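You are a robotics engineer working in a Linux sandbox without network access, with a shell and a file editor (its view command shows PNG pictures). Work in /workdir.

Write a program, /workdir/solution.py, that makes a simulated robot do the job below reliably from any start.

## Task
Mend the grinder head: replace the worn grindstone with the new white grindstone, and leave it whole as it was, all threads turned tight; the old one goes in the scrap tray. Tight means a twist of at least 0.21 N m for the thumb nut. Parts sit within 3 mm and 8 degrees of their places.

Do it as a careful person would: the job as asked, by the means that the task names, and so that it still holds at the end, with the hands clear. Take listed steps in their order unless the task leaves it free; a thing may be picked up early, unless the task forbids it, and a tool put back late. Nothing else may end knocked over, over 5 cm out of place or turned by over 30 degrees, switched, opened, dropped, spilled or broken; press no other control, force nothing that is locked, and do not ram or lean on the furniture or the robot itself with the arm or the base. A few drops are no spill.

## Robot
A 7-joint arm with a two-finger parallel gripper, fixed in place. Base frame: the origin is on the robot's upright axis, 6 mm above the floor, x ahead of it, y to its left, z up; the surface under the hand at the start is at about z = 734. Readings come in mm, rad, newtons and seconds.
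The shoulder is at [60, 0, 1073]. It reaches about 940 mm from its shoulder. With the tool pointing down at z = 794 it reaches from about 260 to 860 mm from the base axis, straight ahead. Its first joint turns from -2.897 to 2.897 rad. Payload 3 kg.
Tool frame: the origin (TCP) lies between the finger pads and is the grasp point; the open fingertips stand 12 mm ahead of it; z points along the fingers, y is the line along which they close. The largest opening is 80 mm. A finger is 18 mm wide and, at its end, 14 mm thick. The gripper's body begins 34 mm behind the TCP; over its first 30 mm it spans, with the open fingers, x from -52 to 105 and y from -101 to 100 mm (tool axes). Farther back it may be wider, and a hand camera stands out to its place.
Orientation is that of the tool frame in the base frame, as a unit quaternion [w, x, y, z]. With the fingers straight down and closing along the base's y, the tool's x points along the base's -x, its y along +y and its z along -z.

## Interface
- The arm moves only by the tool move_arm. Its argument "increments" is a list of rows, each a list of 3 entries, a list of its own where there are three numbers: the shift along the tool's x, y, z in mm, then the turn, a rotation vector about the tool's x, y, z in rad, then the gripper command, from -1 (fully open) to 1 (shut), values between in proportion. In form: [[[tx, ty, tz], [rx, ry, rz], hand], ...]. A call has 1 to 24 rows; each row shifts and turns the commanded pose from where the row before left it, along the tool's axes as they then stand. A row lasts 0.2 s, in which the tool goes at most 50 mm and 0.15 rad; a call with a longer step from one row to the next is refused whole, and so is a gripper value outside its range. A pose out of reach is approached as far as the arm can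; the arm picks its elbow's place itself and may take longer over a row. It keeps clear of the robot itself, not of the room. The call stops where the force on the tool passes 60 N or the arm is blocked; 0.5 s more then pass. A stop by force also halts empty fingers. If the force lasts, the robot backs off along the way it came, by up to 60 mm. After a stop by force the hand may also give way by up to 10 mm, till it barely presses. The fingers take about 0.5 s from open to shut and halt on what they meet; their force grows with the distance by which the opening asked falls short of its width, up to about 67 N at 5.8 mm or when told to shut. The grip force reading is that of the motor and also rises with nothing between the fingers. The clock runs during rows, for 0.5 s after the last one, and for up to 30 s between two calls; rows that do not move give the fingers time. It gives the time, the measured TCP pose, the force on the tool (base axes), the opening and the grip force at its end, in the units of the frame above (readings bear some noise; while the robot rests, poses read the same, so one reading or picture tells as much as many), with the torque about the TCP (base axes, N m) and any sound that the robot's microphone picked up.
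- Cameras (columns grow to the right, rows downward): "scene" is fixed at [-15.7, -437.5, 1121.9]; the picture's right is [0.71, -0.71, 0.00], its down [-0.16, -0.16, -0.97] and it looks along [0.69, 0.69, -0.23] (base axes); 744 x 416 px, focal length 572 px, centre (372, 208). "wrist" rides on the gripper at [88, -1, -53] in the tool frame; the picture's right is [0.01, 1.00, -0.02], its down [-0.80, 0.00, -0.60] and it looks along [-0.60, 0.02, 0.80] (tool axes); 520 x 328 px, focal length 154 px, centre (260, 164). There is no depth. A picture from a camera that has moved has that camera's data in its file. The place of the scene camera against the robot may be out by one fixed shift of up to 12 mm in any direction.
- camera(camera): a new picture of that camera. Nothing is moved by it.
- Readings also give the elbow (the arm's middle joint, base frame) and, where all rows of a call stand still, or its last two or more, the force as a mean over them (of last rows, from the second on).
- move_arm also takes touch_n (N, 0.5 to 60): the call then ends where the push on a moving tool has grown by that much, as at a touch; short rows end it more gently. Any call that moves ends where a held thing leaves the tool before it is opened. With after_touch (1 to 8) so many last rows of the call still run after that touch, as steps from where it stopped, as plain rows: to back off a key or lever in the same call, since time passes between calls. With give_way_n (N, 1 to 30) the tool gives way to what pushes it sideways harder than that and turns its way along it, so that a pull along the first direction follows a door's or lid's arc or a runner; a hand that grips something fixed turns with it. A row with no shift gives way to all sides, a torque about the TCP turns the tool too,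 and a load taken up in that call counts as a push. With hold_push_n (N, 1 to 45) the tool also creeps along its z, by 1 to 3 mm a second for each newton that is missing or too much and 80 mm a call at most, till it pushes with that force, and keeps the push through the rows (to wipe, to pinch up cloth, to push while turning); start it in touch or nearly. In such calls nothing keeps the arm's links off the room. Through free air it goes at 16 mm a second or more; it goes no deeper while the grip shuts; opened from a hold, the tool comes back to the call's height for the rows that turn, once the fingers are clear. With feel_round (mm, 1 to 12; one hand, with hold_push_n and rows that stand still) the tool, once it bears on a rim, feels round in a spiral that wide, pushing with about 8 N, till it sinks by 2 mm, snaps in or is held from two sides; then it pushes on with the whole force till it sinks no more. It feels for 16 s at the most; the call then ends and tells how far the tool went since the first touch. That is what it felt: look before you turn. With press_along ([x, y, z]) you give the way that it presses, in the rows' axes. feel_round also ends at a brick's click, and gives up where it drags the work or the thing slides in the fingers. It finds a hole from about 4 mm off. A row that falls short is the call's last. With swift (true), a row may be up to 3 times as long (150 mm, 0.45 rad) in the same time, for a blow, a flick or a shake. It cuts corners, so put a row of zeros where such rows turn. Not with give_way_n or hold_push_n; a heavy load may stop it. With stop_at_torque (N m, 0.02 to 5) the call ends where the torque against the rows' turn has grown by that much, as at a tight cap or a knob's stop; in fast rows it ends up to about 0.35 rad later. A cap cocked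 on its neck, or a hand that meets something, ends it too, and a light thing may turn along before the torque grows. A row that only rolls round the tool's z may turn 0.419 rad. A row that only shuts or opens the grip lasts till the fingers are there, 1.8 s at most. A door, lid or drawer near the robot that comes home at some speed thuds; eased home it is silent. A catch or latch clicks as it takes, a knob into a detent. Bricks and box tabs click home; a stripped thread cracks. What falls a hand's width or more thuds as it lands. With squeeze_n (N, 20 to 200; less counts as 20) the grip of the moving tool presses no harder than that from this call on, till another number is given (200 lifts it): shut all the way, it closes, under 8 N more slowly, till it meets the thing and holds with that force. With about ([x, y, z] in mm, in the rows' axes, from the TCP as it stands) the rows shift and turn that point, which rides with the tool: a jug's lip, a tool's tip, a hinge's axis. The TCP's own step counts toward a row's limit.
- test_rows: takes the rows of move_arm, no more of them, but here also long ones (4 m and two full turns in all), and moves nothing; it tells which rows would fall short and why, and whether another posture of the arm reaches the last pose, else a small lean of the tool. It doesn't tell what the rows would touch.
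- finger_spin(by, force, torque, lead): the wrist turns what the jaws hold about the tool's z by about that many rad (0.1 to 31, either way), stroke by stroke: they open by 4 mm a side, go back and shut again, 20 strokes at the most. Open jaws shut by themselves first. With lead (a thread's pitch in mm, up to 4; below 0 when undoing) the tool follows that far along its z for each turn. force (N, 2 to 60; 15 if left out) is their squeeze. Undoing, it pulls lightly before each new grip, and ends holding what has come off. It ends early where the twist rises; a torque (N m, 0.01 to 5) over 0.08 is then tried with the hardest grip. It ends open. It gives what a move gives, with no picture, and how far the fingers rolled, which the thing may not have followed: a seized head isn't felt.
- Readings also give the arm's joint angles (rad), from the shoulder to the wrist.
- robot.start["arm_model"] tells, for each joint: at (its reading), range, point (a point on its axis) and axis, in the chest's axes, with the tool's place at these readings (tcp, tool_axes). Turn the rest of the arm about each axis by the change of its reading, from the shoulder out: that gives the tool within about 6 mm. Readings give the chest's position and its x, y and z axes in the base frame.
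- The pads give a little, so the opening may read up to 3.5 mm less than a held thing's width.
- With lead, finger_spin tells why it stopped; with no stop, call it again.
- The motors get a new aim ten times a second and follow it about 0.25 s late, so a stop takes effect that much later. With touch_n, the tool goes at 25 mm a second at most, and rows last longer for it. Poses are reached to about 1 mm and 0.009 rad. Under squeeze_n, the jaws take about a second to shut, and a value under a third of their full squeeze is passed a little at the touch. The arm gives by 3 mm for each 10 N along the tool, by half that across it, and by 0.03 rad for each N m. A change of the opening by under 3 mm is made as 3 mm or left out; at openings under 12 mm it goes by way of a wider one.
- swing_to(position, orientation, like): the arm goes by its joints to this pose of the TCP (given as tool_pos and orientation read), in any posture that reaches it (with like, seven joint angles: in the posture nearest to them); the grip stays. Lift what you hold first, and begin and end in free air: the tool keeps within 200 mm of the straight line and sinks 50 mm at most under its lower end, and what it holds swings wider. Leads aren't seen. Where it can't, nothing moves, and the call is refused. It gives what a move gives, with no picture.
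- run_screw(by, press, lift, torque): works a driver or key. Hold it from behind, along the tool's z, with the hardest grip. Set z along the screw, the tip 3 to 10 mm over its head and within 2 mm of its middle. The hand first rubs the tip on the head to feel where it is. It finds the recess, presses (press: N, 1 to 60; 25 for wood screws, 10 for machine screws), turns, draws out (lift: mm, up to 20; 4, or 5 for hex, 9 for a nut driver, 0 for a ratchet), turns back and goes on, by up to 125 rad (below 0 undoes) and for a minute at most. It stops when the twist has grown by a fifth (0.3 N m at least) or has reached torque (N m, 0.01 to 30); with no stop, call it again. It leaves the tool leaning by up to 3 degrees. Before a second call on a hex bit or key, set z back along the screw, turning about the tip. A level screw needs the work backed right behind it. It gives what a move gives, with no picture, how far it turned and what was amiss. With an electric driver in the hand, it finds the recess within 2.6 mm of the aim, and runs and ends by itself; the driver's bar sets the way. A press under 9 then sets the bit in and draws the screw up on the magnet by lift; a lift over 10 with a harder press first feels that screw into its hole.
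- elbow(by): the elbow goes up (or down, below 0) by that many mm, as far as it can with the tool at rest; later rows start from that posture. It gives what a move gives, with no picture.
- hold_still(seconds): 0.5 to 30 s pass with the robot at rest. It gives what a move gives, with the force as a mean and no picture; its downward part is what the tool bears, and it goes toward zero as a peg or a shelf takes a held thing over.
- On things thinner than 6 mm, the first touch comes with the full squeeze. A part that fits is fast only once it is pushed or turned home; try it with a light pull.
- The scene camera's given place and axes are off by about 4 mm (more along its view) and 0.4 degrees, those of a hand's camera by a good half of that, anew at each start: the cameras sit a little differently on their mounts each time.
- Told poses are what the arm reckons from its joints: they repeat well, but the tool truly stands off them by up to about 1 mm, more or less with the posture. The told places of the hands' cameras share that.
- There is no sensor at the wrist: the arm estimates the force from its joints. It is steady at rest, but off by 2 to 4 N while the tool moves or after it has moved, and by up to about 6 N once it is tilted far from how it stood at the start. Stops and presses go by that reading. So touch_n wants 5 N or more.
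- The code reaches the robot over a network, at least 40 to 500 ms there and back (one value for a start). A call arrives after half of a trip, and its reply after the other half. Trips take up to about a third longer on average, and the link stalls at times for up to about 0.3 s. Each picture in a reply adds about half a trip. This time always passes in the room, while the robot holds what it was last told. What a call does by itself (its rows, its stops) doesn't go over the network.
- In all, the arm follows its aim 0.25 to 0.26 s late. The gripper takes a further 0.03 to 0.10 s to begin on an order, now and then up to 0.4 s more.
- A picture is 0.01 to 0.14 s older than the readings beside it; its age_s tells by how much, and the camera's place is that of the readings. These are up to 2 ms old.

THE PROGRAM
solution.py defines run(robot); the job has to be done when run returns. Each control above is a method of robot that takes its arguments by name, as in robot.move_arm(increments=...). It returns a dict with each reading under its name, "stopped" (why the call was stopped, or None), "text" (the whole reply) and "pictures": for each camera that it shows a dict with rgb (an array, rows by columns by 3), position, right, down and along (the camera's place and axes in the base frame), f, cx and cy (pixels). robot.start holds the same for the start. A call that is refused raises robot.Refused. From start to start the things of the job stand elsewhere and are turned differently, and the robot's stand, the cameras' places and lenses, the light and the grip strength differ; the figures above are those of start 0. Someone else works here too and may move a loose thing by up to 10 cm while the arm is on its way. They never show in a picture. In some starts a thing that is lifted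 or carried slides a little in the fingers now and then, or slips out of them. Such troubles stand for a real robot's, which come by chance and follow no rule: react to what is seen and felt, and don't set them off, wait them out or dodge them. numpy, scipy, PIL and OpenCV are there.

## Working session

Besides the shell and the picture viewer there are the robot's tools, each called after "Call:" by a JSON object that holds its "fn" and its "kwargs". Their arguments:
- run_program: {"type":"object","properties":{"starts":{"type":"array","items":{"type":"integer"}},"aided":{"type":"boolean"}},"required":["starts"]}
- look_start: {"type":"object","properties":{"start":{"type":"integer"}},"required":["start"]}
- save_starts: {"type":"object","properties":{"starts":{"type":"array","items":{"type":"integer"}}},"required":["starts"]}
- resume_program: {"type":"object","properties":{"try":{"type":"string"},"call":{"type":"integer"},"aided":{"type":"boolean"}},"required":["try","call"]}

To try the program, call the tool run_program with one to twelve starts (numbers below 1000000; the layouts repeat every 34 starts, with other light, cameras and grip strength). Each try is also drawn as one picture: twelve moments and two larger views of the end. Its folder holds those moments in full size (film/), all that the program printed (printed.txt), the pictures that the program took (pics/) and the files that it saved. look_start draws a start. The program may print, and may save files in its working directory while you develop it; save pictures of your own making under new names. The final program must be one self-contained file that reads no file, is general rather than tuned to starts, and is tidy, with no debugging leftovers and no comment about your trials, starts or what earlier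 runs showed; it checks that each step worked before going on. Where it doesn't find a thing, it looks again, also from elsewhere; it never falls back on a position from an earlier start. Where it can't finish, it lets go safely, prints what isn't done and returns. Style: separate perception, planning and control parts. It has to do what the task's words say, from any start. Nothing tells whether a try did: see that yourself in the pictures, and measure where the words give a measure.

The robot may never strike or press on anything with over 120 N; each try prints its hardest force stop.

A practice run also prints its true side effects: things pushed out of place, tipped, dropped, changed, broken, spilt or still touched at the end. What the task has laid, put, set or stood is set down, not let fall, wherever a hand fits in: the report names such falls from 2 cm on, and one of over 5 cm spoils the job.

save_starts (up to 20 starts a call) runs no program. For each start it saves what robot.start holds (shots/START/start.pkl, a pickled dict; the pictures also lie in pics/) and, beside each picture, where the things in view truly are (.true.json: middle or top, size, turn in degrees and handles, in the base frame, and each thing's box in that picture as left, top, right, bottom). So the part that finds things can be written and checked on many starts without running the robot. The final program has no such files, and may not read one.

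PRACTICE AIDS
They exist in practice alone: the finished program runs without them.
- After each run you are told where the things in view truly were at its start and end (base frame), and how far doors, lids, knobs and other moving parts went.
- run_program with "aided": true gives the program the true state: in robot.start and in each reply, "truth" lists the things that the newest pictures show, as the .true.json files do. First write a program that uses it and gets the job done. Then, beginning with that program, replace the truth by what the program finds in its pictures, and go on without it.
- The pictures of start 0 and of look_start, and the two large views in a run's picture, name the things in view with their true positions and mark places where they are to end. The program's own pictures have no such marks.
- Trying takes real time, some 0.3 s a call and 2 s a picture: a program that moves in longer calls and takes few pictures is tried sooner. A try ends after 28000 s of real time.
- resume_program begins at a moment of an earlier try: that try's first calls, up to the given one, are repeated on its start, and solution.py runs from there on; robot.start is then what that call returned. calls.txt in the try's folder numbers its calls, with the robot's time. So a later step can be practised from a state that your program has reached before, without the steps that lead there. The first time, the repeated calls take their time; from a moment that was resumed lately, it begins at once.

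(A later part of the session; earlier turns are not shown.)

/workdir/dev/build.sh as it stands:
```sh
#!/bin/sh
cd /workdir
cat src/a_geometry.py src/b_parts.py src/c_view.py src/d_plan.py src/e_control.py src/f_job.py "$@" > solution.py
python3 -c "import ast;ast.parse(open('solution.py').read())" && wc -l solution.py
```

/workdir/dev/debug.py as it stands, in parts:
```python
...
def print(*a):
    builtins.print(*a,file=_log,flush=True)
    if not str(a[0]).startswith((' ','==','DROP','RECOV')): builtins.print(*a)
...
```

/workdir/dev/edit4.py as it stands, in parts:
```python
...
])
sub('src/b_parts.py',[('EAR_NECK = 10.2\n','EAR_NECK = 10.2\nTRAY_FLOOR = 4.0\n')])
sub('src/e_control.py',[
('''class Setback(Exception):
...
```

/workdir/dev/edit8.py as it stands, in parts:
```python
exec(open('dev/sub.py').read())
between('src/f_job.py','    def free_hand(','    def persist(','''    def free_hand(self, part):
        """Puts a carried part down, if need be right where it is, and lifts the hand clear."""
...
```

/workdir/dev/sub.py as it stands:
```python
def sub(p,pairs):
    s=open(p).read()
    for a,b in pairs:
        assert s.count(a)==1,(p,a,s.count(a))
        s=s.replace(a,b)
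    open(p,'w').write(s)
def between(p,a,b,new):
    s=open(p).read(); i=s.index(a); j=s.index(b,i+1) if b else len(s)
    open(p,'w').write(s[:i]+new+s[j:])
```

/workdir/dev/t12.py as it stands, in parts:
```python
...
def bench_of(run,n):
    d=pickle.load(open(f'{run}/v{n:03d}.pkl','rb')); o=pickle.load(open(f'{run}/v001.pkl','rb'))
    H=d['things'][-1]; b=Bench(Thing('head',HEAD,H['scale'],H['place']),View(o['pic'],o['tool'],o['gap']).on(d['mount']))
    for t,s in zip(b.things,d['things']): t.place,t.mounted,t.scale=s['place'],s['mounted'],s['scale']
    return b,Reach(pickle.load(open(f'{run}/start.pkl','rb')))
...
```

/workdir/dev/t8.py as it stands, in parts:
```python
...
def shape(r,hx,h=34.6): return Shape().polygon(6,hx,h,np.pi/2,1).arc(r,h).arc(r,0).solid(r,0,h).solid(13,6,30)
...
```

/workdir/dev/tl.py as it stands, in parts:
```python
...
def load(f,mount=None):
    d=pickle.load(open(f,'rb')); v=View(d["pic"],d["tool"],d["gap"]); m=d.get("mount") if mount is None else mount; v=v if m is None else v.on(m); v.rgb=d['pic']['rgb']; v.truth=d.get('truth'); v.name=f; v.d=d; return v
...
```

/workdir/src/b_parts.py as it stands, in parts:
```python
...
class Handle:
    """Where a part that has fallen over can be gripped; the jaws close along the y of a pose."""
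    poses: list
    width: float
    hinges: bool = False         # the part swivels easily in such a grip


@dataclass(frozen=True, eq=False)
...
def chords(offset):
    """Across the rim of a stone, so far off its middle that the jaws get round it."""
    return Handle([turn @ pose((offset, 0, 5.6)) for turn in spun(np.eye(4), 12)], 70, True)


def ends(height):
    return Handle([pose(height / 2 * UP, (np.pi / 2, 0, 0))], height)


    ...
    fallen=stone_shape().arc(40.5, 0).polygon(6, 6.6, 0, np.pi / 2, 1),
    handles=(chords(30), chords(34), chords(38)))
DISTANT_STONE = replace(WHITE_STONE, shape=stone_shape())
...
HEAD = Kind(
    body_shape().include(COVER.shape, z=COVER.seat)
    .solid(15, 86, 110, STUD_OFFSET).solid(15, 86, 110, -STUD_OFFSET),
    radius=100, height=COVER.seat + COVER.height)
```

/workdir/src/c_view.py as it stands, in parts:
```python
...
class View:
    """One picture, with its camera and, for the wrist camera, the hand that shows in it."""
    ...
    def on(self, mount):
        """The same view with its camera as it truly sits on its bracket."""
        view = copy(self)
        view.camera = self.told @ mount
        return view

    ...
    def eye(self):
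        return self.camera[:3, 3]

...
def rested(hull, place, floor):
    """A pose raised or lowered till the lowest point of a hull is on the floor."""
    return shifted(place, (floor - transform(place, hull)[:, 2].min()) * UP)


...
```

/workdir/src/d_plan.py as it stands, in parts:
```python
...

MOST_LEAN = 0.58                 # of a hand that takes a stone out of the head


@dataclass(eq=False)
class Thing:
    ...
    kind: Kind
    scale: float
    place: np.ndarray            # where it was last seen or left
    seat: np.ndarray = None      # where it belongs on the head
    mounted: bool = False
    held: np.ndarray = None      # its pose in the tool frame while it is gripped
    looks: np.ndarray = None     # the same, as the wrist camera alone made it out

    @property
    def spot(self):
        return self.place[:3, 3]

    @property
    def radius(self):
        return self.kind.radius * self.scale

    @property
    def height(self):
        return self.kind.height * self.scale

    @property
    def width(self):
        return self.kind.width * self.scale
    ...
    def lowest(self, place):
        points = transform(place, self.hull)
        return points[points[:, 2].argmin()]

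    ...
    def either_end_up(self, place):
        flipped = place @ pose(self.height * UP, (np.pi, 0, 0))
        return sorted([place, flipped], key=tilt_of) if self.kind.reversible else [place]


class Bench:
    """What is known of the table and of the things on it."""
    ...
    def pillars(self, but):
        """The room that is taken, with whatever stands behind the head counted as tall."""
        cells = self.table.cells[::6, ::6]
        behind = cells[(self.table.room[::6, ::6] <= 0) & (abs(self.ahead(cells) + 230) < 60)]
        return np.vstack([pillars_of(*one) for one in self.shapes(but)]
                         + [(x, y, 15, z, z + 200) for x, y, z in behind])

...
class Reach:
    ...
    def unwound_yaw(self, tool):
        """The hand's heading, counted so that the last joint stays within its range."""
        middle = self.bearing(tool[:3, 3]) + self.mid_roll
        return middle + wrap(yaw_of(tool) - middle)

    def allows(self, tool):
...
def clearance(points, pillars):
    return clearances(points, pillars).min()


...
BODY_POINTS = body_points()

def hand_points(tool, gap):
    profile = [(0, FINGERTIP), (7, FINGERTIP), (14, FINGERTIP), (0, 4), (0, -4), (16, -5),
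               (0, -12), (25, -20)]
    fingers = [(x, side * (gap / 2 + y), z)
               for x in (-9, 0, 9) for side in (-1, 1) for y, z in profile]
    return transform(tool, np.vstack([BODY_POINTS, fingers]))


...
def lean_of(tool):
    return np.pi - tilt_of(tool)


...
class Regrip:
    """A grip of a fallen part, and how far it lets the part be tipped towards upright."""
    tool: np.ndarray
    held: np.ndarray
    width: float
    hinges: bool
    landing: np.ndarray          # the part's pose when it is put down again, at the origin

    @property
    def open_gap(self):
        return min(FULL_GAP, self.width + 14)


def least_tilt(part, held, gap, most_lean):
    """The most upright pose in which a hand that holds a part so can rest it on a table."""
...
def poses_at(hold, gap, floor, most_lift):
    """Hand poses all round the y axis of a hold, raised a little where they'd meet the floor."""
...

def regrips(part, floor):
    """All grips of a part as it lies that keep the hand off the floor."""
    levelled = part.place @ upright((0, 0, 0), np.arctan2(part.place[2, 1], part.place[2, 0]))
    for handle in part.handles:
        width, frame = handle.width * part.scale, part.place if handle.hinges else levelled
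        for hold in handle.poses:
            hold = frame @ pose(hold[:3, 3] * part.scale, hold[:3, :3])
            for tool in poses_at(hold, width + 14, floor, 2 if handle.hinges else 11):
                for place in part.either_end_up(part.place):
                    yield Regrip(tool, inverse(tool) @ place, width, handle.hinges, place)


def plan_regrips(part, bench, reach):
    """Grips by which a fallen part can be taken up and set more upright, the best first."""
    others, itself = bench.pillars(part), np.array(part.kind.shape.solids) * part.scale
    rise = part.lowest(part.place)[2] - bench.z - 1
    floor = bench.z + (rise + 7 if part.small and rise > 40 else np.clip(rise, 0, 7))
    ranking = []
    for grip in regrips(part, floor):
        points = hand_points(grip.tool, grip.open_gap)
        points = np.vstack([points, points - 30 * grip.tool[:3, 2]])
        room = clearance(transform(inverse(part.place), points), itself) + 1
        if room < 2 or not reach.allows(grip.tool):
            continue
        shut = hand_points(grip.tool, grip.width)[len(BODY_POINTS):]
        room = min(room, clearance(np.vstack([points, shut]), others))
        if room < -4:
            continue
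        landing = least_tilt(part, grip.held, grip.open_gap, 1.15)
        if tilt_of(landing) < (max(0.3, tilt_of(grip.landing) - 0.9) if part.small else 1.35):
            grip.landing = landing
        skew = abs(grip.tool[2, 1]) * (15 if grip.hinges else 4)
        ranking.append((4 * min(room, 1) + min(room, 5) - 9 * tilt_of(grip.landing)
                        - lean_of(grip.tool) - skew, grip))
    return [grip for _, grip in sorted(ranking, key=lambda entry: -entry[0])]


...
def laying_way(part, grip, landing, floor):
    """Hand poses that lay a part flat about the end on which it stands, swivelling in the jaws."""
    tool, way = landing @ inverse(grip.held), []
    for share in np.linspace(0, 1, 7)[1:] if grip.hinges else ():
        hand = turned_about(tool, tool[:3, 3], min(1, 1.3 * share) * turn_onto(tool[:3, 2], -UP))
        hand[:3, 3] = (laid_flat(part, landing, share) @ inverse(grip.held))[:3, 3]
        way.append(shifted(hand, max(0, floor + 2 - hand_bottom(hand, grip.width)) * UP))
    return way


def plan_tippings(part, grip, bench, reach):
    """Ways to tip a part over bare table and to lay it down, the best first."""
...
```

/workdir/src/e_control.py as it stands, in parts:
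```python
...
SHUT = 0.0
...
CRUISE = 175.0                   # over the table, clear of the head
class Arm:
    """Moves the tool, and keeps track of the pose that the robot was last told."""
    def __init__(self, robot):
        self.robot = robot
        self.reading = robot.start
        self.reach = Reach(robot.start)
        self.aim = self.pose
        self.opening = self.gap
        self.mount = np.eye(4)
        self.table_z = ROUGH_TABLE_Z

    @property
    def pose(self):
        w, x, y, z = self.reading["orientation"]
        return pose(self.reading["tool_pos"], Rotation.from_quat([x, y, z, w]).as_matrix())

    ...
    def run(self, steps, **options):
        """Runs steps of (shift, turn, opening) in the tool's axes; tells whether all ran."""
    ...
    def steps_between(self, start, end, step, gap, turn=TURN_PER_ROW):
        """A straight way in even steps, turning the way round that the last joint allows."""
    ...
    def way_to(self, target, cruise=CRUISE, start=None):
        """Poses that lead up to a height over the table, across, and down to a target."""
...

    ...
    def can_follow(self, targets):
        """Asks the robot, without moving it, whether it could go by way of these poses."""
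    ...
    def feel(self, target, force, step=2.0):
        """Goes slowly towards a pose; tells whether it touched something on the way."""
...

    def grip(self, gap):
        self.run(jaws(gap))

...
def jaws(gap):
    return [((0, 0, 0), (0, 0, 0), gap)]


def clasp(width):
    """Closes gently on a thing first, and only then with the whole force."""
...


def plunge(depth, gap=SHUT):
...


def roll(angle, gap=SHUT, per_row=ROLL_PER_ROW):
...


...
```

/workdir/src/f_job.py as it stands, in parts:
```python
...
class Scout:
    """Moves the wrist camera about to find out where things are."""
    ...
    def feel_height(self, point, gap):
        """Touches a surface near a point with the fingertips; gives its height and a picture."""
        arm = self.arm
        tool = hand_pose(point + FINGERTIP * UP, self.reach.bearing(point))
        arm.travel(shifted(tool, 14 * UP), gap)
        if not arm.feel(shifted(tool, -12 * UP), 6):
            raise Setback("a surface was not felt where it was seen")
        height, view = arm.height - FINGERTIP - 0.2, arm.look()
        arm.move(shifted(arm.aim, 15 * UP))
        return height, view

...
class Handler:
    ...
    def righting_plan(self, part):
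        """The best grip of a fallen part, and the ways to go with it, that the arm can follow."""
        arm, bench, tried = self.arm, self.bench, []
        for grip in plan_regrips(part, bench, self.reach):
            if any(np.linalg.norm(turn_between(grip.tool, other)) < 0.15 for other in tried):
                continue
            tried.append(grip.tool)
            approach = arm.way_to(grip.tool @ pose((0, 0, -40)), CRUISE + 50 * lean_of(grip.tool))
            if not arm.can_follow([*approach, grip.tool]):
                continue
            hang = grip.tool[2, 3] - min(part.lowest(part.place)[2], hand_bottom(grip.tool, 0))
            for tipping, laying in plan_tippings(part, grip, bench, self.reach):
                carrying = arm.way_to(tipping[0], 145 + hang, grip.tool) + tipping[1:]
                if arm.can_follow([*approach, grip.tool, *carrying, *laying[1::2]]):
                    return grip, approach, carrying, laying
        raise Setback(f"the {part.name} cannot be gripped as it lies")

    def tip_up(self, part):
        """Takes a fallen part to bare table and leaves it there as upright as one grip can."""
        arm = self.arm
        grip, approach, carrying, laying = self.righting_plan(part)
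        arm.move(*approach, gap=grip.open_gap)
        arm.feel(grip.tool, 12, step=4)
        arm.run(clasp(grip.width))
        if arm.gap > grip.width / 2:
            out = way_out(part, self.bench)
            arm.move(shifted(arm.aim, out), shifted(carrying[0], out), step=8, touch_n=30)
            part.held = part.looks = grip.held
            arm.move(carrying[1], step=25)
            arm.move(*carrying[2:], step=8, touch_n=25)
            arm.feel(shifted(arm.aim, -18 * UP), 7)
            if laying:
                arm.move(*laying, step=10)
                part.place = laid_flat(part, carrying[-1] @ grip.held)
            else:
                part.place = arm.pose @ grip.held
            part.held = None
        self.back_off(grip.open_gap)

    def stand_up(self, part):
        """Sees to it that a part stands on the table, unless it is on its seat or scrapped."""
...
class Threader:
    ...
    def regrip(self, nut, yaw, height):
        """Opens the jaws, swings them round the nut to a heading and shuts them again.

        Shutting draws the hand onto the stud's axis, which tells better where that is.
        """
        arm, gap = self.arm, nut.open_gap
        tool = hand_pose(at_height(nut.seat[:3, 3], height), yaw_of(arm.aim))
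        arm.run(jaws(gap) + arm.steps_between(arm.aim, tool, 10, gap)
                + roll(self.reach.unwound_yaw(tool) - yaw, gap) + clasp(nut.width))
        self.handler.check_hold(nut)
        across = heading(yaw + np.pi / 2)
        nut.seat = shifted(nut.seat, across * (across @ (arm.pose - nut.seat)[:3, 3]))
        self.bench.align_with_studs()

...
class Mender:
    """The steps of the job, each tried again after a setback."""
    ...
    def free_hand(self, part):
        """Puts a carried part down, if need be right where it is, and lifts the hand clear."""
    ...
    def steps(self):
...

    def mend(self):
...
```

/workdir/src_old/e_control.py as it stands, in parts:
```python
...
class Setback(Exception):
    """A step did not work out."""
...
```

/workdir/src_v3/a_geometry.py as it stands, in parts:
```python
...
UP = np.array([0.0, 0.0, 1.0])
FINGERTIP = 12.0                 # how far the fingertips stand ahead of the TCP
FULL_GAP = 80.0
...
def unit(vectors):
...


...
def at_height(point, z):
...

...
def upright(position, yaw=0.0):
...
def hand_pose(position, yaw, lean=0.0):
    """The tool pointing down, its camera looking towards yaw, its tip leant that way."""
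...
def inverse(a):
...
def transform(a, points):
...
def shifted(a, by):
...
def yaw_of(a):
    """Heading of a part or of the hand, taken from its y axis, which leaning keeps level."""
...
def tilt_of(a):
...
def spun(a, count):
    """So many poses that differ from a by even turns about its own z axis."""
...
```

```bash
cd /workdir && grep -v '^\s*$' runs/030_start79/log.txt | cut -c1-170 | sed -n '183,192p;213,221p;330,340p'; grep HEAD runs/030_start79/log.txt | tail -1 | cut -c1-120; cat dev/t12.py; sed -n 1,30p dev/t21.py
```

```text
== pick_from_head(worn grindstone) call 139
  #140 t300.8 reach_round n12 p[530.7, 510.6, 853.2] y39.7 l0 F[2.0, -0.9, -0.2] Mz0.07 g40.6/0.1 
  #141 t302.4 reach_round n5 p[530.8, 510.3, 827.9] y39.7 l0 F[1.3, -2.6, -0.8] Mz0.08 g40.6/0.1 
  #142 t303.7 shut_on n2 p[530.6, 510.8, 828.0] y39.2 l0 F[2.0, -2.3, -1.0] Mz-0.01 g24.5/40.1 
  #143 t307.1 draw_off n14 p[530.9, 510.3, 895.0] y39.2 l0 F[0.9, -1.3, -2.8] Mz-0.03 g24.5/39.5 
== carry(worn grindstone) call 143
  #144 t312.3 carry n9 p[456.2, 584.9, 903.3] y15.5 l0 F[1.4, -1.2, -0.2] Mz-0.03 g0.0/32.0 stopped in row 6: the held thing left the tool; the commanded pose is now the 
!! SETBACK carry(worn grindstone) the arm was stopped on its way
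== free_hand(worn grindstone) call 144
== back_off() call 144
  #160 t365.0 tip_up n24 p[408.6, 395.0, 921.0] y49.2 l1 F[1.1, -3.2, 0.3] Mz-0.04 g80.0/0.3 
  #161 t366.5 tip_up n5 p[408.1, 391.1, 807.6] y33.6 l1 F[1.7, -2.4, 0.7] Mz0.07 g80.0/0.2 
  #162 t369.3 tip_up n11 p[408.3, 391.6, 768.5] y33.6 l1 F[0.9, -2.0, -0.2] Mz0.04 g80.0/0.0 
  #163 t370.9 tip_up n2 p[408.0, 391.6, 767.5] y33.6 l1 F[1.0, -2.3, -0.6] Mz0.02 g0.0/31.6 
  #164 t372.0 back_off n1 p[408.0, 391.7, 767.5] y33.6 l1 F[0.9, -2.3, -0.6] Mz0.04 g80.0/0.0 
  #165 t373.2 back_off n3 p[408.0, 390.6, 802.9] y33.6 l1 F[0.8, -2.2, -1.4] Mz-0.05 g80.0/0.1 
  #166 t374.3 back_off n3 p[407.6, 391.0, 920.1] y33.6 l0 F[0.2, -2.7, -2.1] Mz-0.08 g80.0/0.1 
== track_down(worn grindstone) call 166
  #167 t377.1 examine n11 p[446.5, 396.3, 846.2] y-38.4 l0 F[0.8, -3.2, -0.8] Mz0.13 g80.0/0.0 
  #254 t645.8 tip_up n24 p[532.4, 403.8, 965.4] y79.5 l28 F[1.4, -1.0, -1.0] Mz0.03 g80.0/0.1 
  #255 t650.9 tip_up n22 p[565.4, 370.3, 790.9] y-38.9 l53 F[1.8, -3.7, 1.2] Mz-0.12 g80.0/0.0 
  #256 t653.7 tip_up n11 p[540.7, 389.8, 767.8] y-38.9 l53 F[1.7, -4.0, 1.9] Mz-0.08 g80.0/0.1 
  #257 t655.2 tip_up n2 p[540.2, 389.9, 767.1] y-39.1 l53 F[-0.5, -4.1, 0.8] Mz-0.32 g0.0/31.7 
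  #258 t656.2 back_off n1 p[530.5, 378.6, 768.3] y-37.5 l53 F[0.1, -6.9, 4.6] Mz-0.08 g40.9/0.1 stopped in row 1: the force on the tool passed its limit at 74 N (the read
  #259 t657.4 back_off n3 p[553.2, 360.5, 788.1] y-38.3 l53 F[0.2, -4.2, 2.6] Mz-0.23 g80.0/0.1 
  #260 t659.4 back_off n7 p[554.3, 361.0, 919.3] y-38.4 l0 F[1.2, -1.2, -1.5] Mz0.01 g80.0/0.0 
== track_down(worn grindstone) call 260
  #261 t662.5 track_down n12 p[412.0, 366.0, 1058.9] y46.2 l0 F[0.4, -2.7, -0.1] Mz-0.02 g80.0/0.0 
  #262 picture v044 ['track_down']
  #263 t666.0 examine n13 p[502.8, 419.3, 846.7] y-40.7 l0 F[0.4, -2.4, -2.2] Mz-0.06 g80.0/0.1 
   HEAD [529.88 510.88 744.8 ] yaw -50.4 tilt 0.0 1.0078 q 0.68 mount [ 4.03  2.01 -3.46] [3.5  3.7  2.64] []
# offline check of the righting planner
import pickle,time,sys
for f in ('a_geometry','b_parts','c_view','d_plan'): exec(open(f'/workdir/src/{f}.py').read())
np.set_printoptions(suppress=True,precision=2,linewidth=200)
def bench_of(run,n):
    d=pickle.load(open(f'{run}/v{n:03d}.pkl','rb')); o=pickle.load(open(f'{run}/v001.pkl','rb'))
    H=d['things'][-1]; b=Bench(Thing('head',HEAD,H['scale'],H['place']),View(o['pic'],o['tool'],o['gap']).on(d['mount']))
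    for t,s in zip(b.things,d['things']): t.place,t.mounted,t.scale=s['place'],s['mounted'],s['scale']
    return b,Reach(pickle.load(open(f'{run}/start.pkl','rb')))
if __name__=='__main__':
  b,reach=bench_of('runs/021_start19',20)
  for part,tilt in ((b.nuts[0],180),(b.nuts[0],90),(b.stack[2],90),(b.stack[1],180),(b.stack[0],180),(b.stack[0],119),(b.white,149),(b.white,180),(b.white,8)):
    old=part.place
    part.place=rested(part.hull,upright(old[:3,3],1.0)@pose(turn=(np.radians(tilt),0,0)),b.z)
    t0=time.time(); gs=plan_regrips(part,b,reach); t1=time.time()
    if gs:
        g=gs[0]; tp=plan_tippings(part,g,b,reach)
        print(part.name,tilt,len(gs),'lean',np.degrees(lean_of(g.tool)).round(),g.tool[2,:2],'z',(g.tool[2,3]-b.z).round(1),'w',round(g.width),'landing',np.degrees(tilt_of(g.landing)).round(),len(tp),round(t1-t0,1),round(time.time()-t1,1))
        if tp: print('    ',[(round(t[2,3]-b.z),round(np.degrees(lean_of(t))),round(np.degrees(tilt_of(t@g.held)))) for t in tp[0][0]+tp[0][1]])
    else: print(part.name,tilt,'none')
    part.place=old
# replays examines offline with the current sources
exec(open('/workdir/dev/cases.py').read())
exec(open('/workdir/src/d_plan.py').read())
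def bench_of(run,n):
    d=pickle.load(open(f'{run}/v{n:03d}.pkl','rb')); o=pickle.load(open(f'{run}/v003.pkl','rb'))
    H=d['things'][-1]; b=Bench(Thing('head',HEAD,H['scale'],H['place']),View(o['pic'],o['tool'],o['gap']).on(d['mount']))
    for t,s in zip(b.things,d['things']): t.place,t.mounted,t.scale=s['place'],s['mounted'],s['scale']
    return b,Reach(pickle.load(open(f'{run}/start.pkl','rb')))
def replay(c):
    b,reach=bench_of(c['run'],c['ks'][0]); part=[t for t in b.things if t.name==c['name']][0]
    spot=c['spot'] if c['spot'][2]>b.z+5 else at_height(c['spot'],b.z)
    vs=[load(f"{c['run']}/v{k:03d}.pkl") for k in c['ks']]
    for v in vs: v.screens=b.shapes(part) if spot[2]<=b.z else []
    t0=time.time(); f=best_of([replace(x,quality=x.quality*(1 if b.has_room(part,x.place) else .5)) for x in fallen_places(vs,part.kind,part.scale,b.table.tint_of(part.kind),resting_spots(part,spot,b))])
    print(c['run'][5:],c['name'],c['ks'][0],'old',c['q'],'new',round(f.quality,2),part.middle(f.place).round(),round(np.degrees(tilt_of(f.place))),c['true'],round(time.time()-t0),flush=True)
    return vs,part,f,b,reach
if __name__=='__main__':
    ims=[]; want=eval(sys.argv[2])
    for c in examines(sys.argv[1]):
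        if want(c) if callable(want) else (int(c['run'].split('start')[1]),c['ks'][0]) in want:
            vs,part,f,_,_=replay(c); ims+=[draw(v,[(part.kind.fallen,f.place,f.scale)],260,6) for v in vs[:2]]
    sheet(ims,cols=6)
```

```bash
cd /workdir && grep HEAD runs/030_start72/log.txt | tail -1 | cut -c1-100; grep -n -B14 -A8 'SETBACK' runs/030_start72/log.txt | cut -c1-190 | head -50; for r in runs/02[6-9]_* runs/030_*; do echo -n "$(grep HEAD $r/log.txt | tail -1 | sed 's/.*tilt 0.0 \([0-9.]*\) .*/\1/'):${r##*start} "; done | tr ' ' '\n' | sort | tr '\n' ' '
```

```text
   HEAD [456.71 527.87 736.9 ] yaw -41.3 tilt 0.0 1.0031 q 0.65 mount [-1.19 -3.23 -1.59] [-4.01 -2.
319-  #215 picture v037 ['update_hold']
320-   hold update q 0.74 d [ 0.19  0.01 -0.58] rot deg [ 0.    0.74 -0.18]
321-   held left thumb nut [404.24 573.2  850.6 ] yaw -57.9 tilt 0.0
322-  #216 t466.6 slide_on n2 p[403.0, 573.9, 858.7] y165.7 l0 F[-0.5, -0.2, -0.4] Mz0.08 g28.7/48.7 
323-  #217 t468.9 slide_on n6 p[402.9, 574.2, 846.6] y165.3 l0 F[-0.4, -0.6, 1.8] Mz0.06 g28.7/49.8 stopped in row 6: the force on the tool changed by as much as was asked; the commanded pos
324-  #218 t469.9 screw_on n1 p[402.9, 574.2, 846.5] y165.3 l0 F[-0.9, -1.9, 5.4] Mz0.05 g28.7/49.7 
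325-  #219 t475.2 screw_on n23 p[403.4, 573.7, 845.6] y-14.8 l0 F[-3.4, -0.1, 3.9] Mz0.09 g28.7/49.1 
326-  #220 t476.1 is_threaded n1 p[403.4, 573.7, 845.7] y-14.8 l0 F[-1.2, 3.4, -5.9] Mz0.07 g28.7/49.5 
327-  #221 t477.1 is_threaded n1 p[403.4, 573.7, 845.6] y-14.8 l0 F[-3.5, -0.2, 3.9] Mz0.07 g28.7/49.5 
328-  #222 t481.7 regrip n12 p[403.6, 574.0, 844.2] y165.8 l0 F[2.4, 0.5, 1.3] Mz-0.03 g29.8/49.8 
329-  #223 t484.1 screw_on n8 p[402.5, 574.0, 843.6] y-14.7 l0 F[-3.6, 0.0, 0.8] Mz0.02 g29.8/49.9 
330-  #224 t488.0 regrip n12 p[403.5, 573.8, 843.6] y165.6 l0 F[-0.4, 0.1, 1.7] Mz0.0 g29.8/50.1 
331-  #225 t490.4 screw_on n8 p[402.4, 574.1, 842.8] y-14.6 l0 F[-2.4, -1.4, 1.0] Mz0.05 g29.8/49.8 
332-  #226 t492.4 regrip n12 p[403.1, 573.5, 843.3] y28.6 l0 F[-0.8, -1.2, 1.9] Mz-0.26 g35.7/0.1 stopped in row 6: the force on the tool passed its limit at 60 N (the readings are from afte
333:!! SETBACK regrip(left thumb nut) the left thumb nut is not between the jaws
334-== free_hand(left thumb nut) call 226
335-  #227 t493.6 free_hand n22 p[402.9, 573.9, 843.3] y28.5 l0 F[-0.8, -2.3, 1.4] Mz-0.23 g29.8/50.3 stopped in row 3: the force on the tool changed by as much as was asked; the commanded p
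336-== back_off() call 227
337-  #228 t494.8 back_off n1 p[401.2, 575.1, 844.1] y28.4 l0 F[-2.7, 1.7, 2.1] Mz-0.31 g44.4/0.0 
338-  #229 t496.1 back_off n3 p[403.6, 573.0, 878.3] y28.5 l0 F[-0.9, -1.1, 1.5] Mz-0.01 g44.7/0.1 
339-  #230 t497.1 back_off n1 p[402.9, 573.0, 911.6] y28.5 l0 F[0.1, 1.5, 0.4] Mz-0.12 g44.7/0.0 
340-== stand_up(left thumb nut) call 230
341-== track_down(left thumb nut) call 230
0.9641:76 0.9657:42 0.9711:58 0.9719:59 0.9727:53 0.9735:53 0.9836:40 0.9836:74 0.9875:57 0.9922:60 0.9938:55 0.9953:54 0.9969:50 0.9969:50 0.9977:51 0.9984:61 0.9984:66 0.9992:34 0.9992:63 0.9992:68 1.0016:38 1.0031:36 1.0031:72 1.0039:45 1.0039:52 1.0078:44 1.0078:79 1.007:62 1.007:78 1.0086:70 1.0094:47 1.0133:39 1.0133:56 1.0141:37 1.0141:73 1.0156:71 1.0226:35 1.0234:69 1.032:48 1.0351:65 1.0375:41 1.0375:75 1.0383:41 1.039:49 1.0422:64 1.0422:67 1.0422:77 1.0429:46 1.0461:43 
```

```bash
cd /workdir && cp -r src src_v4 && python3 - <<'E'
import sys; sys.path.insert(0,'dev')
from sub import *
sub('src/b_parts.py',[
('''    hinges: bool = False         # the part swivels easily in such a grip
''','''    hinges: bool = False         # the part swivels easily in such a grip
    tapers: bool = False         # the jaws hold it only once they are pushed on as far as they go
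'''),
('''    return Handle([turn @ pose((offset, 0, 5.6)) for turn in spun(np.eye(4), 12)], 70, True)
''','''    return Handle([turn @ pose((offset, 0, 5.6)) for turn in spun(np.eye(4), 12)], 74, True, True)
'''),
('''def ends(height):
    return Handle([pose(height / 2 * UP, (np.pi / 2, 0, 0))], height)
''','''def ends(height, offset=0.0):
    return Handle([pose((offset, 0, height / 2), (np.pi / 2, 0, 0))], height)
'''),
('handles=(chords(30), chords(34), chords(38)))','handles=(chords(30), chords(34), chords(38), ends(11.3, 30)))'),
])
sub('src/d_plan.py',[
('''    @property
    def open_gap(self):
        beside_throat''','''    @property
    def solids(self):
        return np.array(self.kind.shape.solids) * self.scale

    @property
    def open_gap(self):
        beside_throat'''),
('''    tool: np.ndarray
    held: np.ndarray
    width''','''    entry: np.ndarray            # where the open jaws come down
    tool: np.ndarray             # where they shut
    held: np.ndarray
    width'''),
('''def regrips(part, floor):''','''def pushed_on(part, entry):
    """The open jaws moved towards the middle of a part till they meet its sides."""
    local = inverse(part.place) @ entry
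    points, inward = hand_points(local, FULL_GAP), -at_height(local[:3, 3], 0)
    for shift in np.linspace(np.zeros(3), inward - 12 * unit(inward), 16):
        if clearance(points + shift, part.solids) < -0.3:
            break
    return part.place @ shifted(local, shift)


def regrips(part, floor):'''),
('''            for tool in poses_at(hold, width + 14, floor, 2 if handle.hinges else 11):
                for place in part.either_end_up(part.place):
                    yield Regrip(tool, inverse(tool) @ place, width, handle.hinges, place)
''','''            for entry in poses_at(hold, width + 14, floor, 2 if handle.hinges else 11):
                tool = pushed_on(part, entry) if handle.tapers else entry
                for place in part.either_end_up(part.place):
                    yield Regrip(entry, tool, inverse(tool) @ place, width, handle.hinges, place)
'''),
('''    others, itself = bench.pillars(part), np.array(part.kind.shape.solids) * part.scale
    rise = part.lowest(part.place)[2] - bench.z - 1
''','''    others, rise = bench.pillars(part), part.lowest(part.place)[2] - bench.z - 1
'''),
('''        points = hand_points(grip.tool, grip.open_gap)
''','''        points = hand_points(grip.entry, grip.open_gap)
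'''),
('''points), itself) + 1
        if room < 2 or not reach.allows(grip.tool):''','''points), part.solids) + 1
        if room < 2 or not reach.allows(grip.tool):'''),
])
sub('src/e_control.py',[
('''                self.aim = self.pose
                return False
''','''                self.aim = self.pose
                if self.opening == SHUT and self.reading["grasp_force"] < 5:
                    self.opening = self.gap
                return False
''')])
sub('src/f_job.py',[
('''            approach = arm.way_to(grip.tool @ pose((0, 0, -40)), CRUISE + 50 * lean_of(grip.tool))
            if not arm.can_follow([*approach, grip.tool]):''','''            approach = arm.way_to(grip.entry @ pose((0, 0, -40)), CRUISE + 50 * lean_of(grip.tool))
            if not arm.can_follow([*approach, grip.entry, grip.tool]):'''),
('''        arm.feel(grip.tool, 12, step=4)
''','''        if not arm.feel(grip.entry, 12, step=4):
            arm.feel(grip.tool, 12, step=4)
'''),
('''        arm = self.arm
        arm.grip(gap)
        with suppress''','''        arm = self.arm
        if arm.gap > 3:
            arm.grip(gap)
        with suppress'''),
('''        """Opens the jaws, swings them round the nut to a heading and shuts them again.
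''','''        """Opens the jaws, swings them round to a heading, clear of the throat, and shuts them.
'''),
('''        tool = hand_pose(at_height(nut.seat[:3, 3], height), yaw_of(arm.aim))
        arm.run(jaws(gap) + arm.steps_between(arm.aim, tool, 10, gap)
                + roll(self.reach.unwound_yaw(tool) - yaw, gap) + clasp(nut.width))
''','''        raised = hand_pose(at_height(nut.seat[:3, 3], height + 12), yaw_of(arm.aim))
        swing = roll(self.reach.unwound_yaw(raised) - yaw, gap)
        if not arm.run(jaws(gap) + arm.steps_between(arm.aim, raised, 20, gap) + swing
                       + plunge(12, gap) + 2 * jaws(gap) + clasp(nut.width)):
            raise Setback(f"the fingers met something beside the {nut.name}")
'''),
])
E
cat > dev/t12b.py <<'E'
exec(open('/workdir/dev/t12.py').read().split("if __name__")[0])
b,reach=bench_of('runs/030_start79',16)
part=b.worn
for sc in (0.97,1.0,1.04):
  part.scale=sc
  for tilt in (180,148.5,90,60,8):
    part.place=rested(part.hull,upright((431.9,408.5,0),1.0)@pose(turn=(np.radians(tilt),0,0)),b.z)
    t0=time.time(); gs=plan_regrips(part,b,reach); t1=time.time()
    if gs:
        g=gs[0]; tp=plan_tippings(part,g,b,reach)
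        print(sc,tilt,len(gs),'lean',np.degrees(lean_of(g.tool)).round(),g.tool[2,:2],'off',np.hypot(*inverse(g.held)[:2,3]).round(1),'slide',np.linalg.norm((g.tool-g.entry)[:3,3]).round(1),'w',round(g.width),'landing',np.degrees(tilt_of(g.landing)).round(),len(tp),round(t1-t0,1))
        if tp and sc==1: print('    ',[(round(t[2,3]-b.z),round(np.degrees(lean_of(t))),round(np.degrees(tilt_of(t@g.held)))) for t in tp[0][0]+tp[0][1]])
    else: print(part.name,tilt,'none')
E
python3 dev/t12b.py
```

```text
0.97 180 101 lean 24.0 [0.41 0.  ] off 12.0 slide 17.1 w 72 landing 180.0 19 21.9
0.97 148.5 43 lean 32.0 [-0.54  0.  ] off 12.0 slide 24.9 w 72 landing 50.0 13 7.2
0.97 90 321 lean 24.0 [-0.37 -0.17] off 0.0 slide 0.0 w 23 landing 2.0 13 10.3
0.97 60 347 lean 8.0 [0.14 0.  ] off 0.0 slide 0.0 w 23 landing 2.0 14 12.9
0.97 8 163 lean 8.0 [0.07 0.12] off 0.0 slide 0.0 w 23 landing 0.0 19 9.3
1.0 180 106 lean 12.0 [ 0.21 -0.  ] off 13.2 slide 16.8 w 74 landing 180.0 19 21.7
     [(35, 12, 180), (35, 12, 180), (35, 12, 180), (35, 12, 180), (35, 12, 180), (35, 12, 180), (23, 9, 177), (23, 7, 175), (23, 4, 172), (23, 2, 170), (23, 0, 168), (23, 0, 168)]
1.0 148.5 81 lean 20.0 [-0.35  0.  ] off 18.9 slide 19.1 w 74 landing 62.0 14 7.3
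     [(48, 20, 148), (60, 3, 131), (69, 14, 114), (72, 31, 97), (71, 49, 79), (67, 66, 62), (50, 52, 76), (44, 37, 91), (35, 23, 105), (26, 9, 119), (16, 0, 128), (14, 0, 128)]
1.0 90 341 lean 24.0 [-0.37 -0.17] off 0.0 slide 0.0 w 24 landing 2.0 13 11.5
     [(53, 24, 90), (59, 10, 72), (61, 16, 55), (59, 32, 37), (52, 49, 20), (42, 66, 2)]
1.0 60 414 lean 4.0 [0.07 0.  ] off 0.0 slide 0.0 w 24 landing 0.0 15 13.5
     [(61, 4, 60), (61, 16, 48), (59, 28, 36), (54, 40, 24), (48, 52, 12), (40, 64, 0)]
1.0 8 251 lean 4.0 [ 0.02 -0.07] off 0.0 slide 0.0 w 24 landing 0.0 19 12.4
     [(46, 4, 8), (45, 4, 6), (44, 5, 5), (43, 5, 3), (41, 7, 2), (40, 8, 0)]
1.04 180 104 lean 0.0 [-0. -0.] off 21.0 slide 10.2 w 77 landing 180.0 19 18.1
1.04 148.5 121 lean 36.0 [-0.59  0.  ] off 26.7 slide 12.8 w 77 landing 46.0 13 6.1
1.04 90 360 lean 24.0 [-0.37 -0.17] off 0.0 slide 0.0 w 25 landing 2.0 15 9.7
1.04 60 472 lean 0.0 [-0.  0.] off 0.0 slide 0.0 w 25 landing 0.0 16 14.9
1.04 8 283 lean 5.0 [ 0.08 -0.05] off 0.0 slide 0.0 w 25 landing 0.0 19 14.2
```

```bash
cd /workdir && python3 - <<'E'
import sys; sys.path.insert(0,'dev')
from sub import *
sub('src/d_plan.py',[
('''def hand_points(tool, gap):
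    profile = [(0, FINGERTIP), (7, FINGERTIP), (14, FINGERTIP), (0, 4), (0, -4), (16, -5),
               (0, -12), (25, -20)]
    fingers = [(x, side * (gap / 2 + y), z)
               for x in (-9, 0, 9) for side in (-1, 1) for y, z in profile]
    return transform(tool, np.vstack([BODY_POINTS, fingers]))
''','''def finger_points(tool, gap):
    profile = [(0, FINGERTIP), (7, FINGERTIP), (14, FINGERTIP), (0, 4), (0, -4), (16, -5),
               (0, -12), (25, -20)]
    return transform(tool, [(x, side * (gap / 2 + y), z)
                            for x in (-9, 0, 9) for side in (-1, 1) for y, z in profile])


def hand_points(tool, gap):
    return np.vstack([transform(tool, BODY_POINTS), finger_points(tool, gap)])
'''),
('points, inward = hand_points(local','points, inward = finger_points(local'),
('hand_points(grip.tool, grip.width)[len(BODY_POINTS):]','finger_points(grip.tool, grip.width)'),
])
E
cat > /tmp/q.py <<'E'
exec(open('/workdir/dev/t12.py').read().split("if __name__")[0])
b,reach=bench_of('runs/030_start79',16)
part=b.worn; part.scale=1.0
part.place=rested(part.hull,upright((431.9,408.5,0),1.0)@pose(turn=(np.radians(180),0,0)),b.z)
seen=set()
for g in regrips(part,b.z):
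    points = hand_points(g.entry, g.open_gap)
    points = np.vstack([points, points - 30 * g.tool[:3, 2]])
    room = clearance(transform(inverse(part.place), points), part.solids) + 1
    off=np.hypot(*(inverse(part.place)@g.entry)[:2,3]).round()
    inward=np.sign(g.tool[:2,2]@(part.spot-g.entry[:3,3])[:2])
    key=(off,round(np.degrees(lean_of(g.tool)))*inward,np.sign(g.tool[2,0]))
    if key in seen or abs(key[1])<36: continue
    seen.add(key)
    l=least_tilt(part,g.held,g.open_gap,1.15)
    print(key,round(room,1),np.hypot(*inverse(g.held)[:2,3]).round(1),round(np.degrees(tilt_of(l))),round(np.degrees(lean_of(l@inverse(g.held)))))
E
python3 /tmp/q.py | sed 's/np.float64//g'
```

```text
((30.0), (-36.0), (1.0)) 2.0 18.0 106 38
((30.0), (-36.0), (-1.0)) -2.4 18.0 83 61
((30.0), (-40.0), (1.0)) -1.4 18.0 102 38
((30.0), (-40.0), (-1.0)) -2.5 18.0 79 61
((30.0), (-44.0), (1.0)) -4.3 18.0 98 38
((30.0), (-48.0), (1.0)) -4.4 18.0 94 38
((30.0), (-52.0), (1.0)) -3.6 18.0 90 38
((30.0), (-56.0), (1.0)) -3.0 18.0 86 38
((30.0), (-60.0), (1.0)) -1.0 18.0 82 38
((30.0), (60.0), (1.0)) 3.3 18.0 63 57
((30.0), (56.0), (1.0)) 3.2 18.0 67 57
((30.0), (52.0), (1.0)) 3.2 18.0 71 57
((30.0), (48.0), (1.0)) 3.2 18.0 73 59
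((30.0), (44.0), (1.0)) 3.3 18.0 77 59
((30.0), (40.0), (-1.0)) 3.4 18.0 74 66
((30.0), (40.0), (1.0)) 3.4 18.0 81 59
((30.0), (36.0), (-1.0)) 3.5 18.0 78 66
((30.0), (36.0), (1.0)) 3.5 18.0 85 59
((34.0), (-36.0), (1.0)) 2.0 17.9 103 41
((34.0), (-36.0), (-1.0)) -3.0 17.9 83 61
((34.0), (-40.0), (1.0)) -2.8 17.9 99 41
((34.0), (-40.0), (-1.0)) -2.8 17.9 79 61
((34.0), (-44.0), (1.0)) -4.3 17.9 98 38
((34.0), (-48.0), (1.0)) -4.4 17.9 94 38
((34.0), (-52.0), (1.0)) -3.6 17.9 90 38
((34.0), (-56.0), (1.0)) -3.0 17.9 86 38
((34.0), (-60.0), (1.0)) -1.0 17.9 82 38
((34.0), (60.0), (1.0)) 4.8 17.9 63 57
((34.0), (56.0), (1.0)) 4.8 17.9 67 57
((34.0), (52.0), (1.0)) 4.8 17.9 71 57
((34.0), (48.0), (1.0)) 4.8 17.9 73 59
((34.0), (44.0), (1.0)) 4.9 17.9 77 59
((34.0), (40.0), (-1.0)) 5.0 17.9 74 66
((34.0), (40.0), (1.0)) 5.0 17.9 81 59
((34.0), (36.0), (-1.0)) 5.1 17.9 78 66
((34.0), (36.0), (1.0)) 5.1 17.9 85 59
((38.0), (-36.0), (1.0)) 2.0 17.2 103 41
((38.0), (-36.0), (-1.0)) -3.0 17.2 83 61
((38.0), (-40.0), (1.0)) -2.8 17.2 99 41
((38.0), (-40.0), (-1.0)) -2.8 17.2 79 61
((38.0), (-44.0), (1.0)) -4.3 17.2 95 41
((38.0), (-48.0), (1.0)) -4.4 18.9 94 38
((38.0), (-52.0), (1.0)) -3.6 18.9 90 38
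((38.0), (-56.0), (1.0)) -3.0 18.9 86 38
((38.0), (-60.0), (1.0)) -1.0 17.2 79 41
((38.0), (60.0), (1.0)) 6.7 17.2 63 57
((38.0), (56.0), (1.0)) 6.7 18.9 67 57
((38.0), (52.0), (1.0)) 6.6 18.9 69 59
((38.0), (48.0), (1.0)) 6.7 18.9 73 59
((38.0), (44.0), (1.0)) 6.7 17.2 77 59
((38.0), (40.0), (-1.0)) 6.8 17.2 74 66
((38.0), (40.0), (1.0)) 6.8 17.2 81 59
((38.0), (36.0), (-1.0)) 7.0 17.2 78 66
((38.0), (36.0), (1.0)) 7.0 17.2 85 59
```

```bash
cd /workdir && python3 - <<'E'
import sys; sys.path.insert(0,'dev')
from sub import *
sub('src/d_plan.py',[
('''MOST_LEAN = 0.58                 # of a hand that takes a stone out of the head
''','''MOST_LEAN = 0.58                 # of a hand that takes a stone out of the head
MOST_TILT = 1.35                 # from which a flat part on its edge settles the right way up
'''),
('if part.small else 1.35):','if part.small else MOST_TILT):'),
('''    for share in np.linspace(0, 1, 7)[1:] if grip.hinges else ():''',
 '''    for share in np.linspace(0, 1, 7)[1:] if grip.hinges and tilt_of(landing) < MOST_TILT else ():'''),
])
E
cat > dev/x_resume.py <<'E'


# practice harness: goes on from a saved state of the bench
def _run(robot):
    R,N,FIRST=RESUME
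    d=pickle.load(open(f'/workdir/{R}/v{N:03d}.pkl','rb'))
    robot.start=dict(pickle.load(open(f'/workdir/{R}/start.pkl','rb')),pictures={}); now=robot.r.start
    arm=Arm(robot); arm.reading=now; arm.aim=arm.pose; arm.opening=SHUT if arm.reading['grasp_force']>5 else arm.gap
    scout=Scout(arm); H=d['things'][-1]
    for k in range(1,9):
        o=pickle.load(open(f'/workdir/{R}/v{k:03d}.pkl','rb'))
        if o['stack'][-1]=='find_head' and o['mount'] is not None: scout.first_views=(scout.first_views+[View(o['pic'],o['tool'],o['gap'])])[-2:]
    arm.mount,arm.table_z=d['mount'],H['place'][2,3]
    b=scout.bench=Bench(Thing('head',HEAD,H['scale'],H['place']),scout.first_views[0].on(d['mount']))
    for t,s in zip(b.things,d['things']): t.place,t.mounted,t.scale,t.seat=s['place'],s['mounted'],s['scale'],s['seat']
    m=Mender(scout); steps=m.steps()[FIRST:]; m.steps=lambda:steps
    part=steps[0][1]
    for _ in range(4):
        with suppress(Setback):
            m.free_hand(part); m.handler.stand_up(part); break
    m.mend()
E
echo "RESUME=('runs/030_start79',16,5)" > /tmp/r.py; dev/build.sh dev/debug.py dev/x_resume.py /tmp/r.py; sed -n 142,147p runs/030_start79/calls.txt | cut -c1-100; awk 'length>100' src/*.py
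```

```text
2245 solution.py
142 303.7 s move_arm
143 307.1 s move_arm
144 312.3 s move_arm
145 313.3 s move_arm
146 314.4 s move_arm
147 315.2 s move_arm
```

Call:
{"fn": "resume_program", "kwargs": {"try": "runs/030_start79", "call": 144}}

```text
start 79: the program ran to its end; ended at 944 s after 263 calls; force stops 0; side effects: none; picture: runs/031_start79/film.png
truly, at the start (base frame, mm): white grindstone middle [486.0, 270.0, 759.0], turned -136.0 degrees; feed auger middle [531.0, 510.0, 844.0], turned -50.0 degrees; upper grinding plate middle [531.0, 510.0, 826.0], turned -50.0 degrees; throat cover middle [531.0, 510.0, 848.0], turned -50.0 degrees; thumb nut middle [485.0, 565.0, 841.0], turned -50.0 degrees; thumb nut middle [576.0, 455.0, 841.0], turned -50.0 degrees; millhead scrap top [401.0, 637.0, 748.0], turned -61.0 degrees; scrap tray middle [401.0, 637.0, 760.0], turned -61.0 degrees
truly, at the end (base frame, mm): feed auger middle [530.0, 510.0, 844.0], turned -51.0 degrees; upper grinding plate middle [531.0, 510.0, 826.0], turned -50.0 degrees; throat cover middle [530.0, 511.0, 848.0], turned -50.0 degrees; thumb nut middle [485.0, 565.0, 841.0], turned 72.0 degrees; thumb nut middle [576.0, 455.0, 841.0], turned 75.0 degrees; worn grindstone middle [404.0, 636.0, 763.0], turned 1.0 degrees; millhead scrap top [402.0, 638.0, 748.0], turned -61.0 degrees; scrap tray middle [402.0, 638.0, 760.0], turned -61.0 degrees
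!! SETBACK tip_up(worn grindstone) the arm was stopped on its way
!! SETBACK tip_up(worn grindstone) the arm was stopped on its way
The grinder head is mended.
```

```bash
cd /workdir && grep -v '^\s*$' runs/031_start79/log.txt | grep -E 'EXAMINE|RIGHTING|SETBACK|SLID|tip_up' | cut -c1-190 | head -60;  grep -E 'regrip|unscrew|screw_on' runs/031_start79/log.txt | head -12 | cut -c1-130
```

```text
   EXAMINE worn grindstone | 2 5 | 432.8 457.1 744.8 | q 0.68 [432.1 408.4 758.7] 179 true [] cpu 13
== tip_up(worn grindstone) call 12
   RIGHTING worn grindstone lean 1 x.z -0.0 y.z 0.02 width 75 landing 179 room 3.4 cpu 16
  #15 t365.6 tip_up n24 p[408.4, 395.6, 920.7] y49.0 l1 F[2.9, -1.8, 0.4] Mz0.03 g80.0/0.1 
  #16 t367.2 tip_up n5 p[407.2, 391.0, 807.9] y33.5 l1 F[2.3, -3.1, -0.8] Mz0.04 g80.0/0.1 
  #17 t369.9 tip_up n11 p[407.1, 392.0, 766.3] y33.5 l1 F[0.2, -2.8, -0.2] Mz0.07 g80.0/0.0 
  #18 t371.3 tip_up n4 p[420.1, 400.3, 767.4] y33.5 l1 F[1.5, -3.6, -0.2] Mz-0.06 g80.0/0.0 
  #19 t372.9 tip_up n2 p[420.0, 400.4, 767.2] y33.6 l1 F[1.7, -3.6, -0.1] Mz-0.05 g78.7/41.2 
  #20 t379.6 tip_up n20 p[420.2, 399.9, 913.5] y33.6 l1 F[3.7, -3.3, -2.4] Mz-0.02 g78.7/40.7 
  #21 t382.8 tip_up n13 p[551.6, 113.6, 912.7] y33.6 l1 F[1.0, -2.4, -2.8] Mz0.03 g78.7/40.7 
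  #22 t389.6 tip_up n22 p[551.3, 114.0, 780.1] y33.6 l1 F[0.9, -3.4, -2.0] Mz-0.02 g78.7/40.1 
  #23 t392.2 tip_up n10 p[551.6, 115.0, 767.1] y33.6 l1 F[2.1, -3.2, -1.9] Mz0.04 g78.7/40.6 stopped in row 10: the force on the tool changed by as much as was asked; the commanded pose now 
   EXAMINE worn grindstone | 6 9 | 563.5 123.1 744.8 | q 0.67 [563.9 123.1 758.4] 179 true [] cpu 12
== tip_up(worn grindstone) call 34
   RIGHTING worn grindstone lean 60 x.z 0.86 y.z -0.01 width 75 landing 63 room 108.8 cpu 16
  #37 t444.7 tip_up n24 p[556.5, 85.5, 971.9] y49.6 l30 F[0.1, -2.6, 0.5] Mz-0.09 g80.0/0.0 
  #38 t450.0 tip_up n24 p[569.7, 49.3, 861.9] y-85.6 l60 F[2.8, -3.1, 1.7] Mz0.2 g80.0/0.0 
  #39 t451.0 tip_up n2 p[569.6, 49.9, 789.6] y-85.8 l60 F[0.9, -4.5, 0.3] Mz0.09 g80.0/0.1 
  #40 t453.8 tip_up n11 p[566.6, 85.4, 768.7] y-85.7 l60 F[1.6, -4.9, 1.2] Mz0.09 g80.0/0.0 
  #41 t455.3 tip_up n5 p[565.7, 102.0, 768.8] y-85.9 l60 F[-0.2, -6.5, 1.1] Mz-0.12 g80.0/0.1 
  #42 t456.5 tip_up n2 p[565.9, 102.5, 768.6] y-85.8 l60 F[0.6, -6.5, 1.1] Mz-0.06 g78.1/40.5 
  #43 t460.3 tip_up n20 p[564.8, 102.2, 846.2] y-85.9 l60 F[0.7, -4.2, 0.5] Mz-0.05 g0.0/29.6 stopped in row 12: the held thing left the tool; the commanded pose is now the measured one
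!! SETBACK tip_up(worn grindstone) the arm was stopped on its way
   EXAMINE worn grindstone | 10 13 | 563.9 123.1 744.8 | q 0.71 [564.6  66.8 758.6] 179 true [] cpu 13
== tip_up(worn grindstone) call 53
   RIGHTING worn grindstone lean 59 x.z 0.86 y.z -0.01 width 75 landing 63 room 17.2 cpu 17
  #56 t511.3 tip_up n23 p[520.2, 124.3, 788.6] y126.5 l59 F[1.3, -2.2, -1.0] Mz0.02 g80.0/0.0 
  #57 t513.8 tip_up n10 p[541.3, 97.4, 768.5] y126.5 l59 F[0.5, 0.3, -1.4] Mz-0.03 g80.0/0.0 
  #58 t515.4 tip_up n5 p[552.2, 83.1, 768.3] y126.5 l59 F[1.7, -0.7, -1.5] Mz-0.19 g80.0/0.1 
  #59 t516.5 tip_up n2 p[551.9, 83.2, 768.3] y126.5 l59 F[1.5, -0.6, -1.2] Mz-0.2 g78.1/40.4 
  #60 t523.2 tip_up n20 p[552.5, 82.4, 914.4] y126.5 l59 F[0.3, -1.4, -5.0] Mz0.04 g78.1/41.0 
  #61 t524.5 tip_up n3 p[538.8, 145.2, 914.4] y136.4 l59 F[1.3, -1.8, -3.2] Mz0.01 g78.1/41.0 
  #62 t531.9 tip_up n24 p[550.9, 133.2, 810.5] y135.6 l5 F[1.0, -3.1, -2.5] Mz0.02 g78.1/41.1 
  #63 t534.1 tip_up n8 p[566.0, 118.3, 814.1] y135.2 l57 F[2.0, -4.3, -0.9] Mz-0.1 g78.1/40.4 
  #64 t536.7 tip_up n10 p[566.3, 118.2, 800.2] y135.2 l57 F[1.1, -5.0, -0.7] Mz-0.27 g78.1/40.4 stopped in row 10: the force on the tool changed by as much as was asked; the commanded pose n
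  #65 t538.2 tip_up n11 p[580.9, 102.9, 788.5] y134.7 l29 F[0.1, -3.8, -0.3] Mz0.0 g0.0/29.0 stopped in row 5: the held thing left the tool; the commanded pose is now the measured one
!! SETBACK tip_up(worn grindstone) the arm was stopped on its way
   EXAMINE worn grindstone | 14 17 | 574.3 109.6 744.8 | q 0.76 [530.5 152.  757.9] 1 true [] cpu 15
   SLID worn grindstone [404.02 636.49 779.34] yaw -0.7 tilt 0.5
== screw_on(left thumb nut) call 174
  #179 t744.5 screw_on n1 p[482.8, 566.1, 853.9] y156.5 l0 F[-2.6, -6.2, 11.3] Mz-0.02 g28.8/39.5 
  #180 t750.1 screw_on n23 p[485.7, 564.4, 853.1] y-23.3 l0 F[-0.3, -2.4, 7.7] Mz-0.01 g28.8/39.3 
  #183 t756.1 regrip n15 p[484.6, 564.9, 852.3] y156.8 l0 F[1.3, -1.7, -1.2] Mz0.01 g28.8/39.5 
  #184 t758.3 screw_on n8 p[483.9, 565.2, 851.5] y-23.5 l0 F[-1.2, -2.0, -1.0] Mz0.02 g28.8/39.6 
  #185 t762.6 regrip n15 p[484.4, 564.9, 851.6] y156.5 l0 F[2.7, 1.5, 0.3] Mz0.19 g28.5/39.1 
  #186 t764.7 screw_on n8 p[483.6, 565.3, 851.1] y-23.5 l0 F[2.3, 0.6, -0.4] Mz0.05 g28.5/38.8 
  #187 t768.9 regrip n15 p[484.3, 565.2, 851.5] y156.8 l0 F[2.7, 2.4, -2.4] Mz-0.18 g28.5/40.5 
  #188 t772.2 screw_on n8 p[484.2, 565.3, 850.8] y-23.3 l0 F[4.5, 1.7, -0.9] Mz0.03 g28.5/40.2 
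  #189 t776.9 regrip n15 p[484.6, 565.2, 851.2] y156.6 l0 F[1.4, 1.7, -0.9] Mz0.14 g28.8/39.1 
  #190 t779.2 screw_on n8 p[483.9, 565.4, 850.4] y-23.8 l0 F[0.8, 1.0, -0.5] Mz0.0 g28.8/39.0 
  #191 t783.0 regrip n15 p[484.5, 565.2, 850.4] y156.7 l0 F[0.7, 0.9, -0.5] Mz0.19 g28.5/41.1 
```

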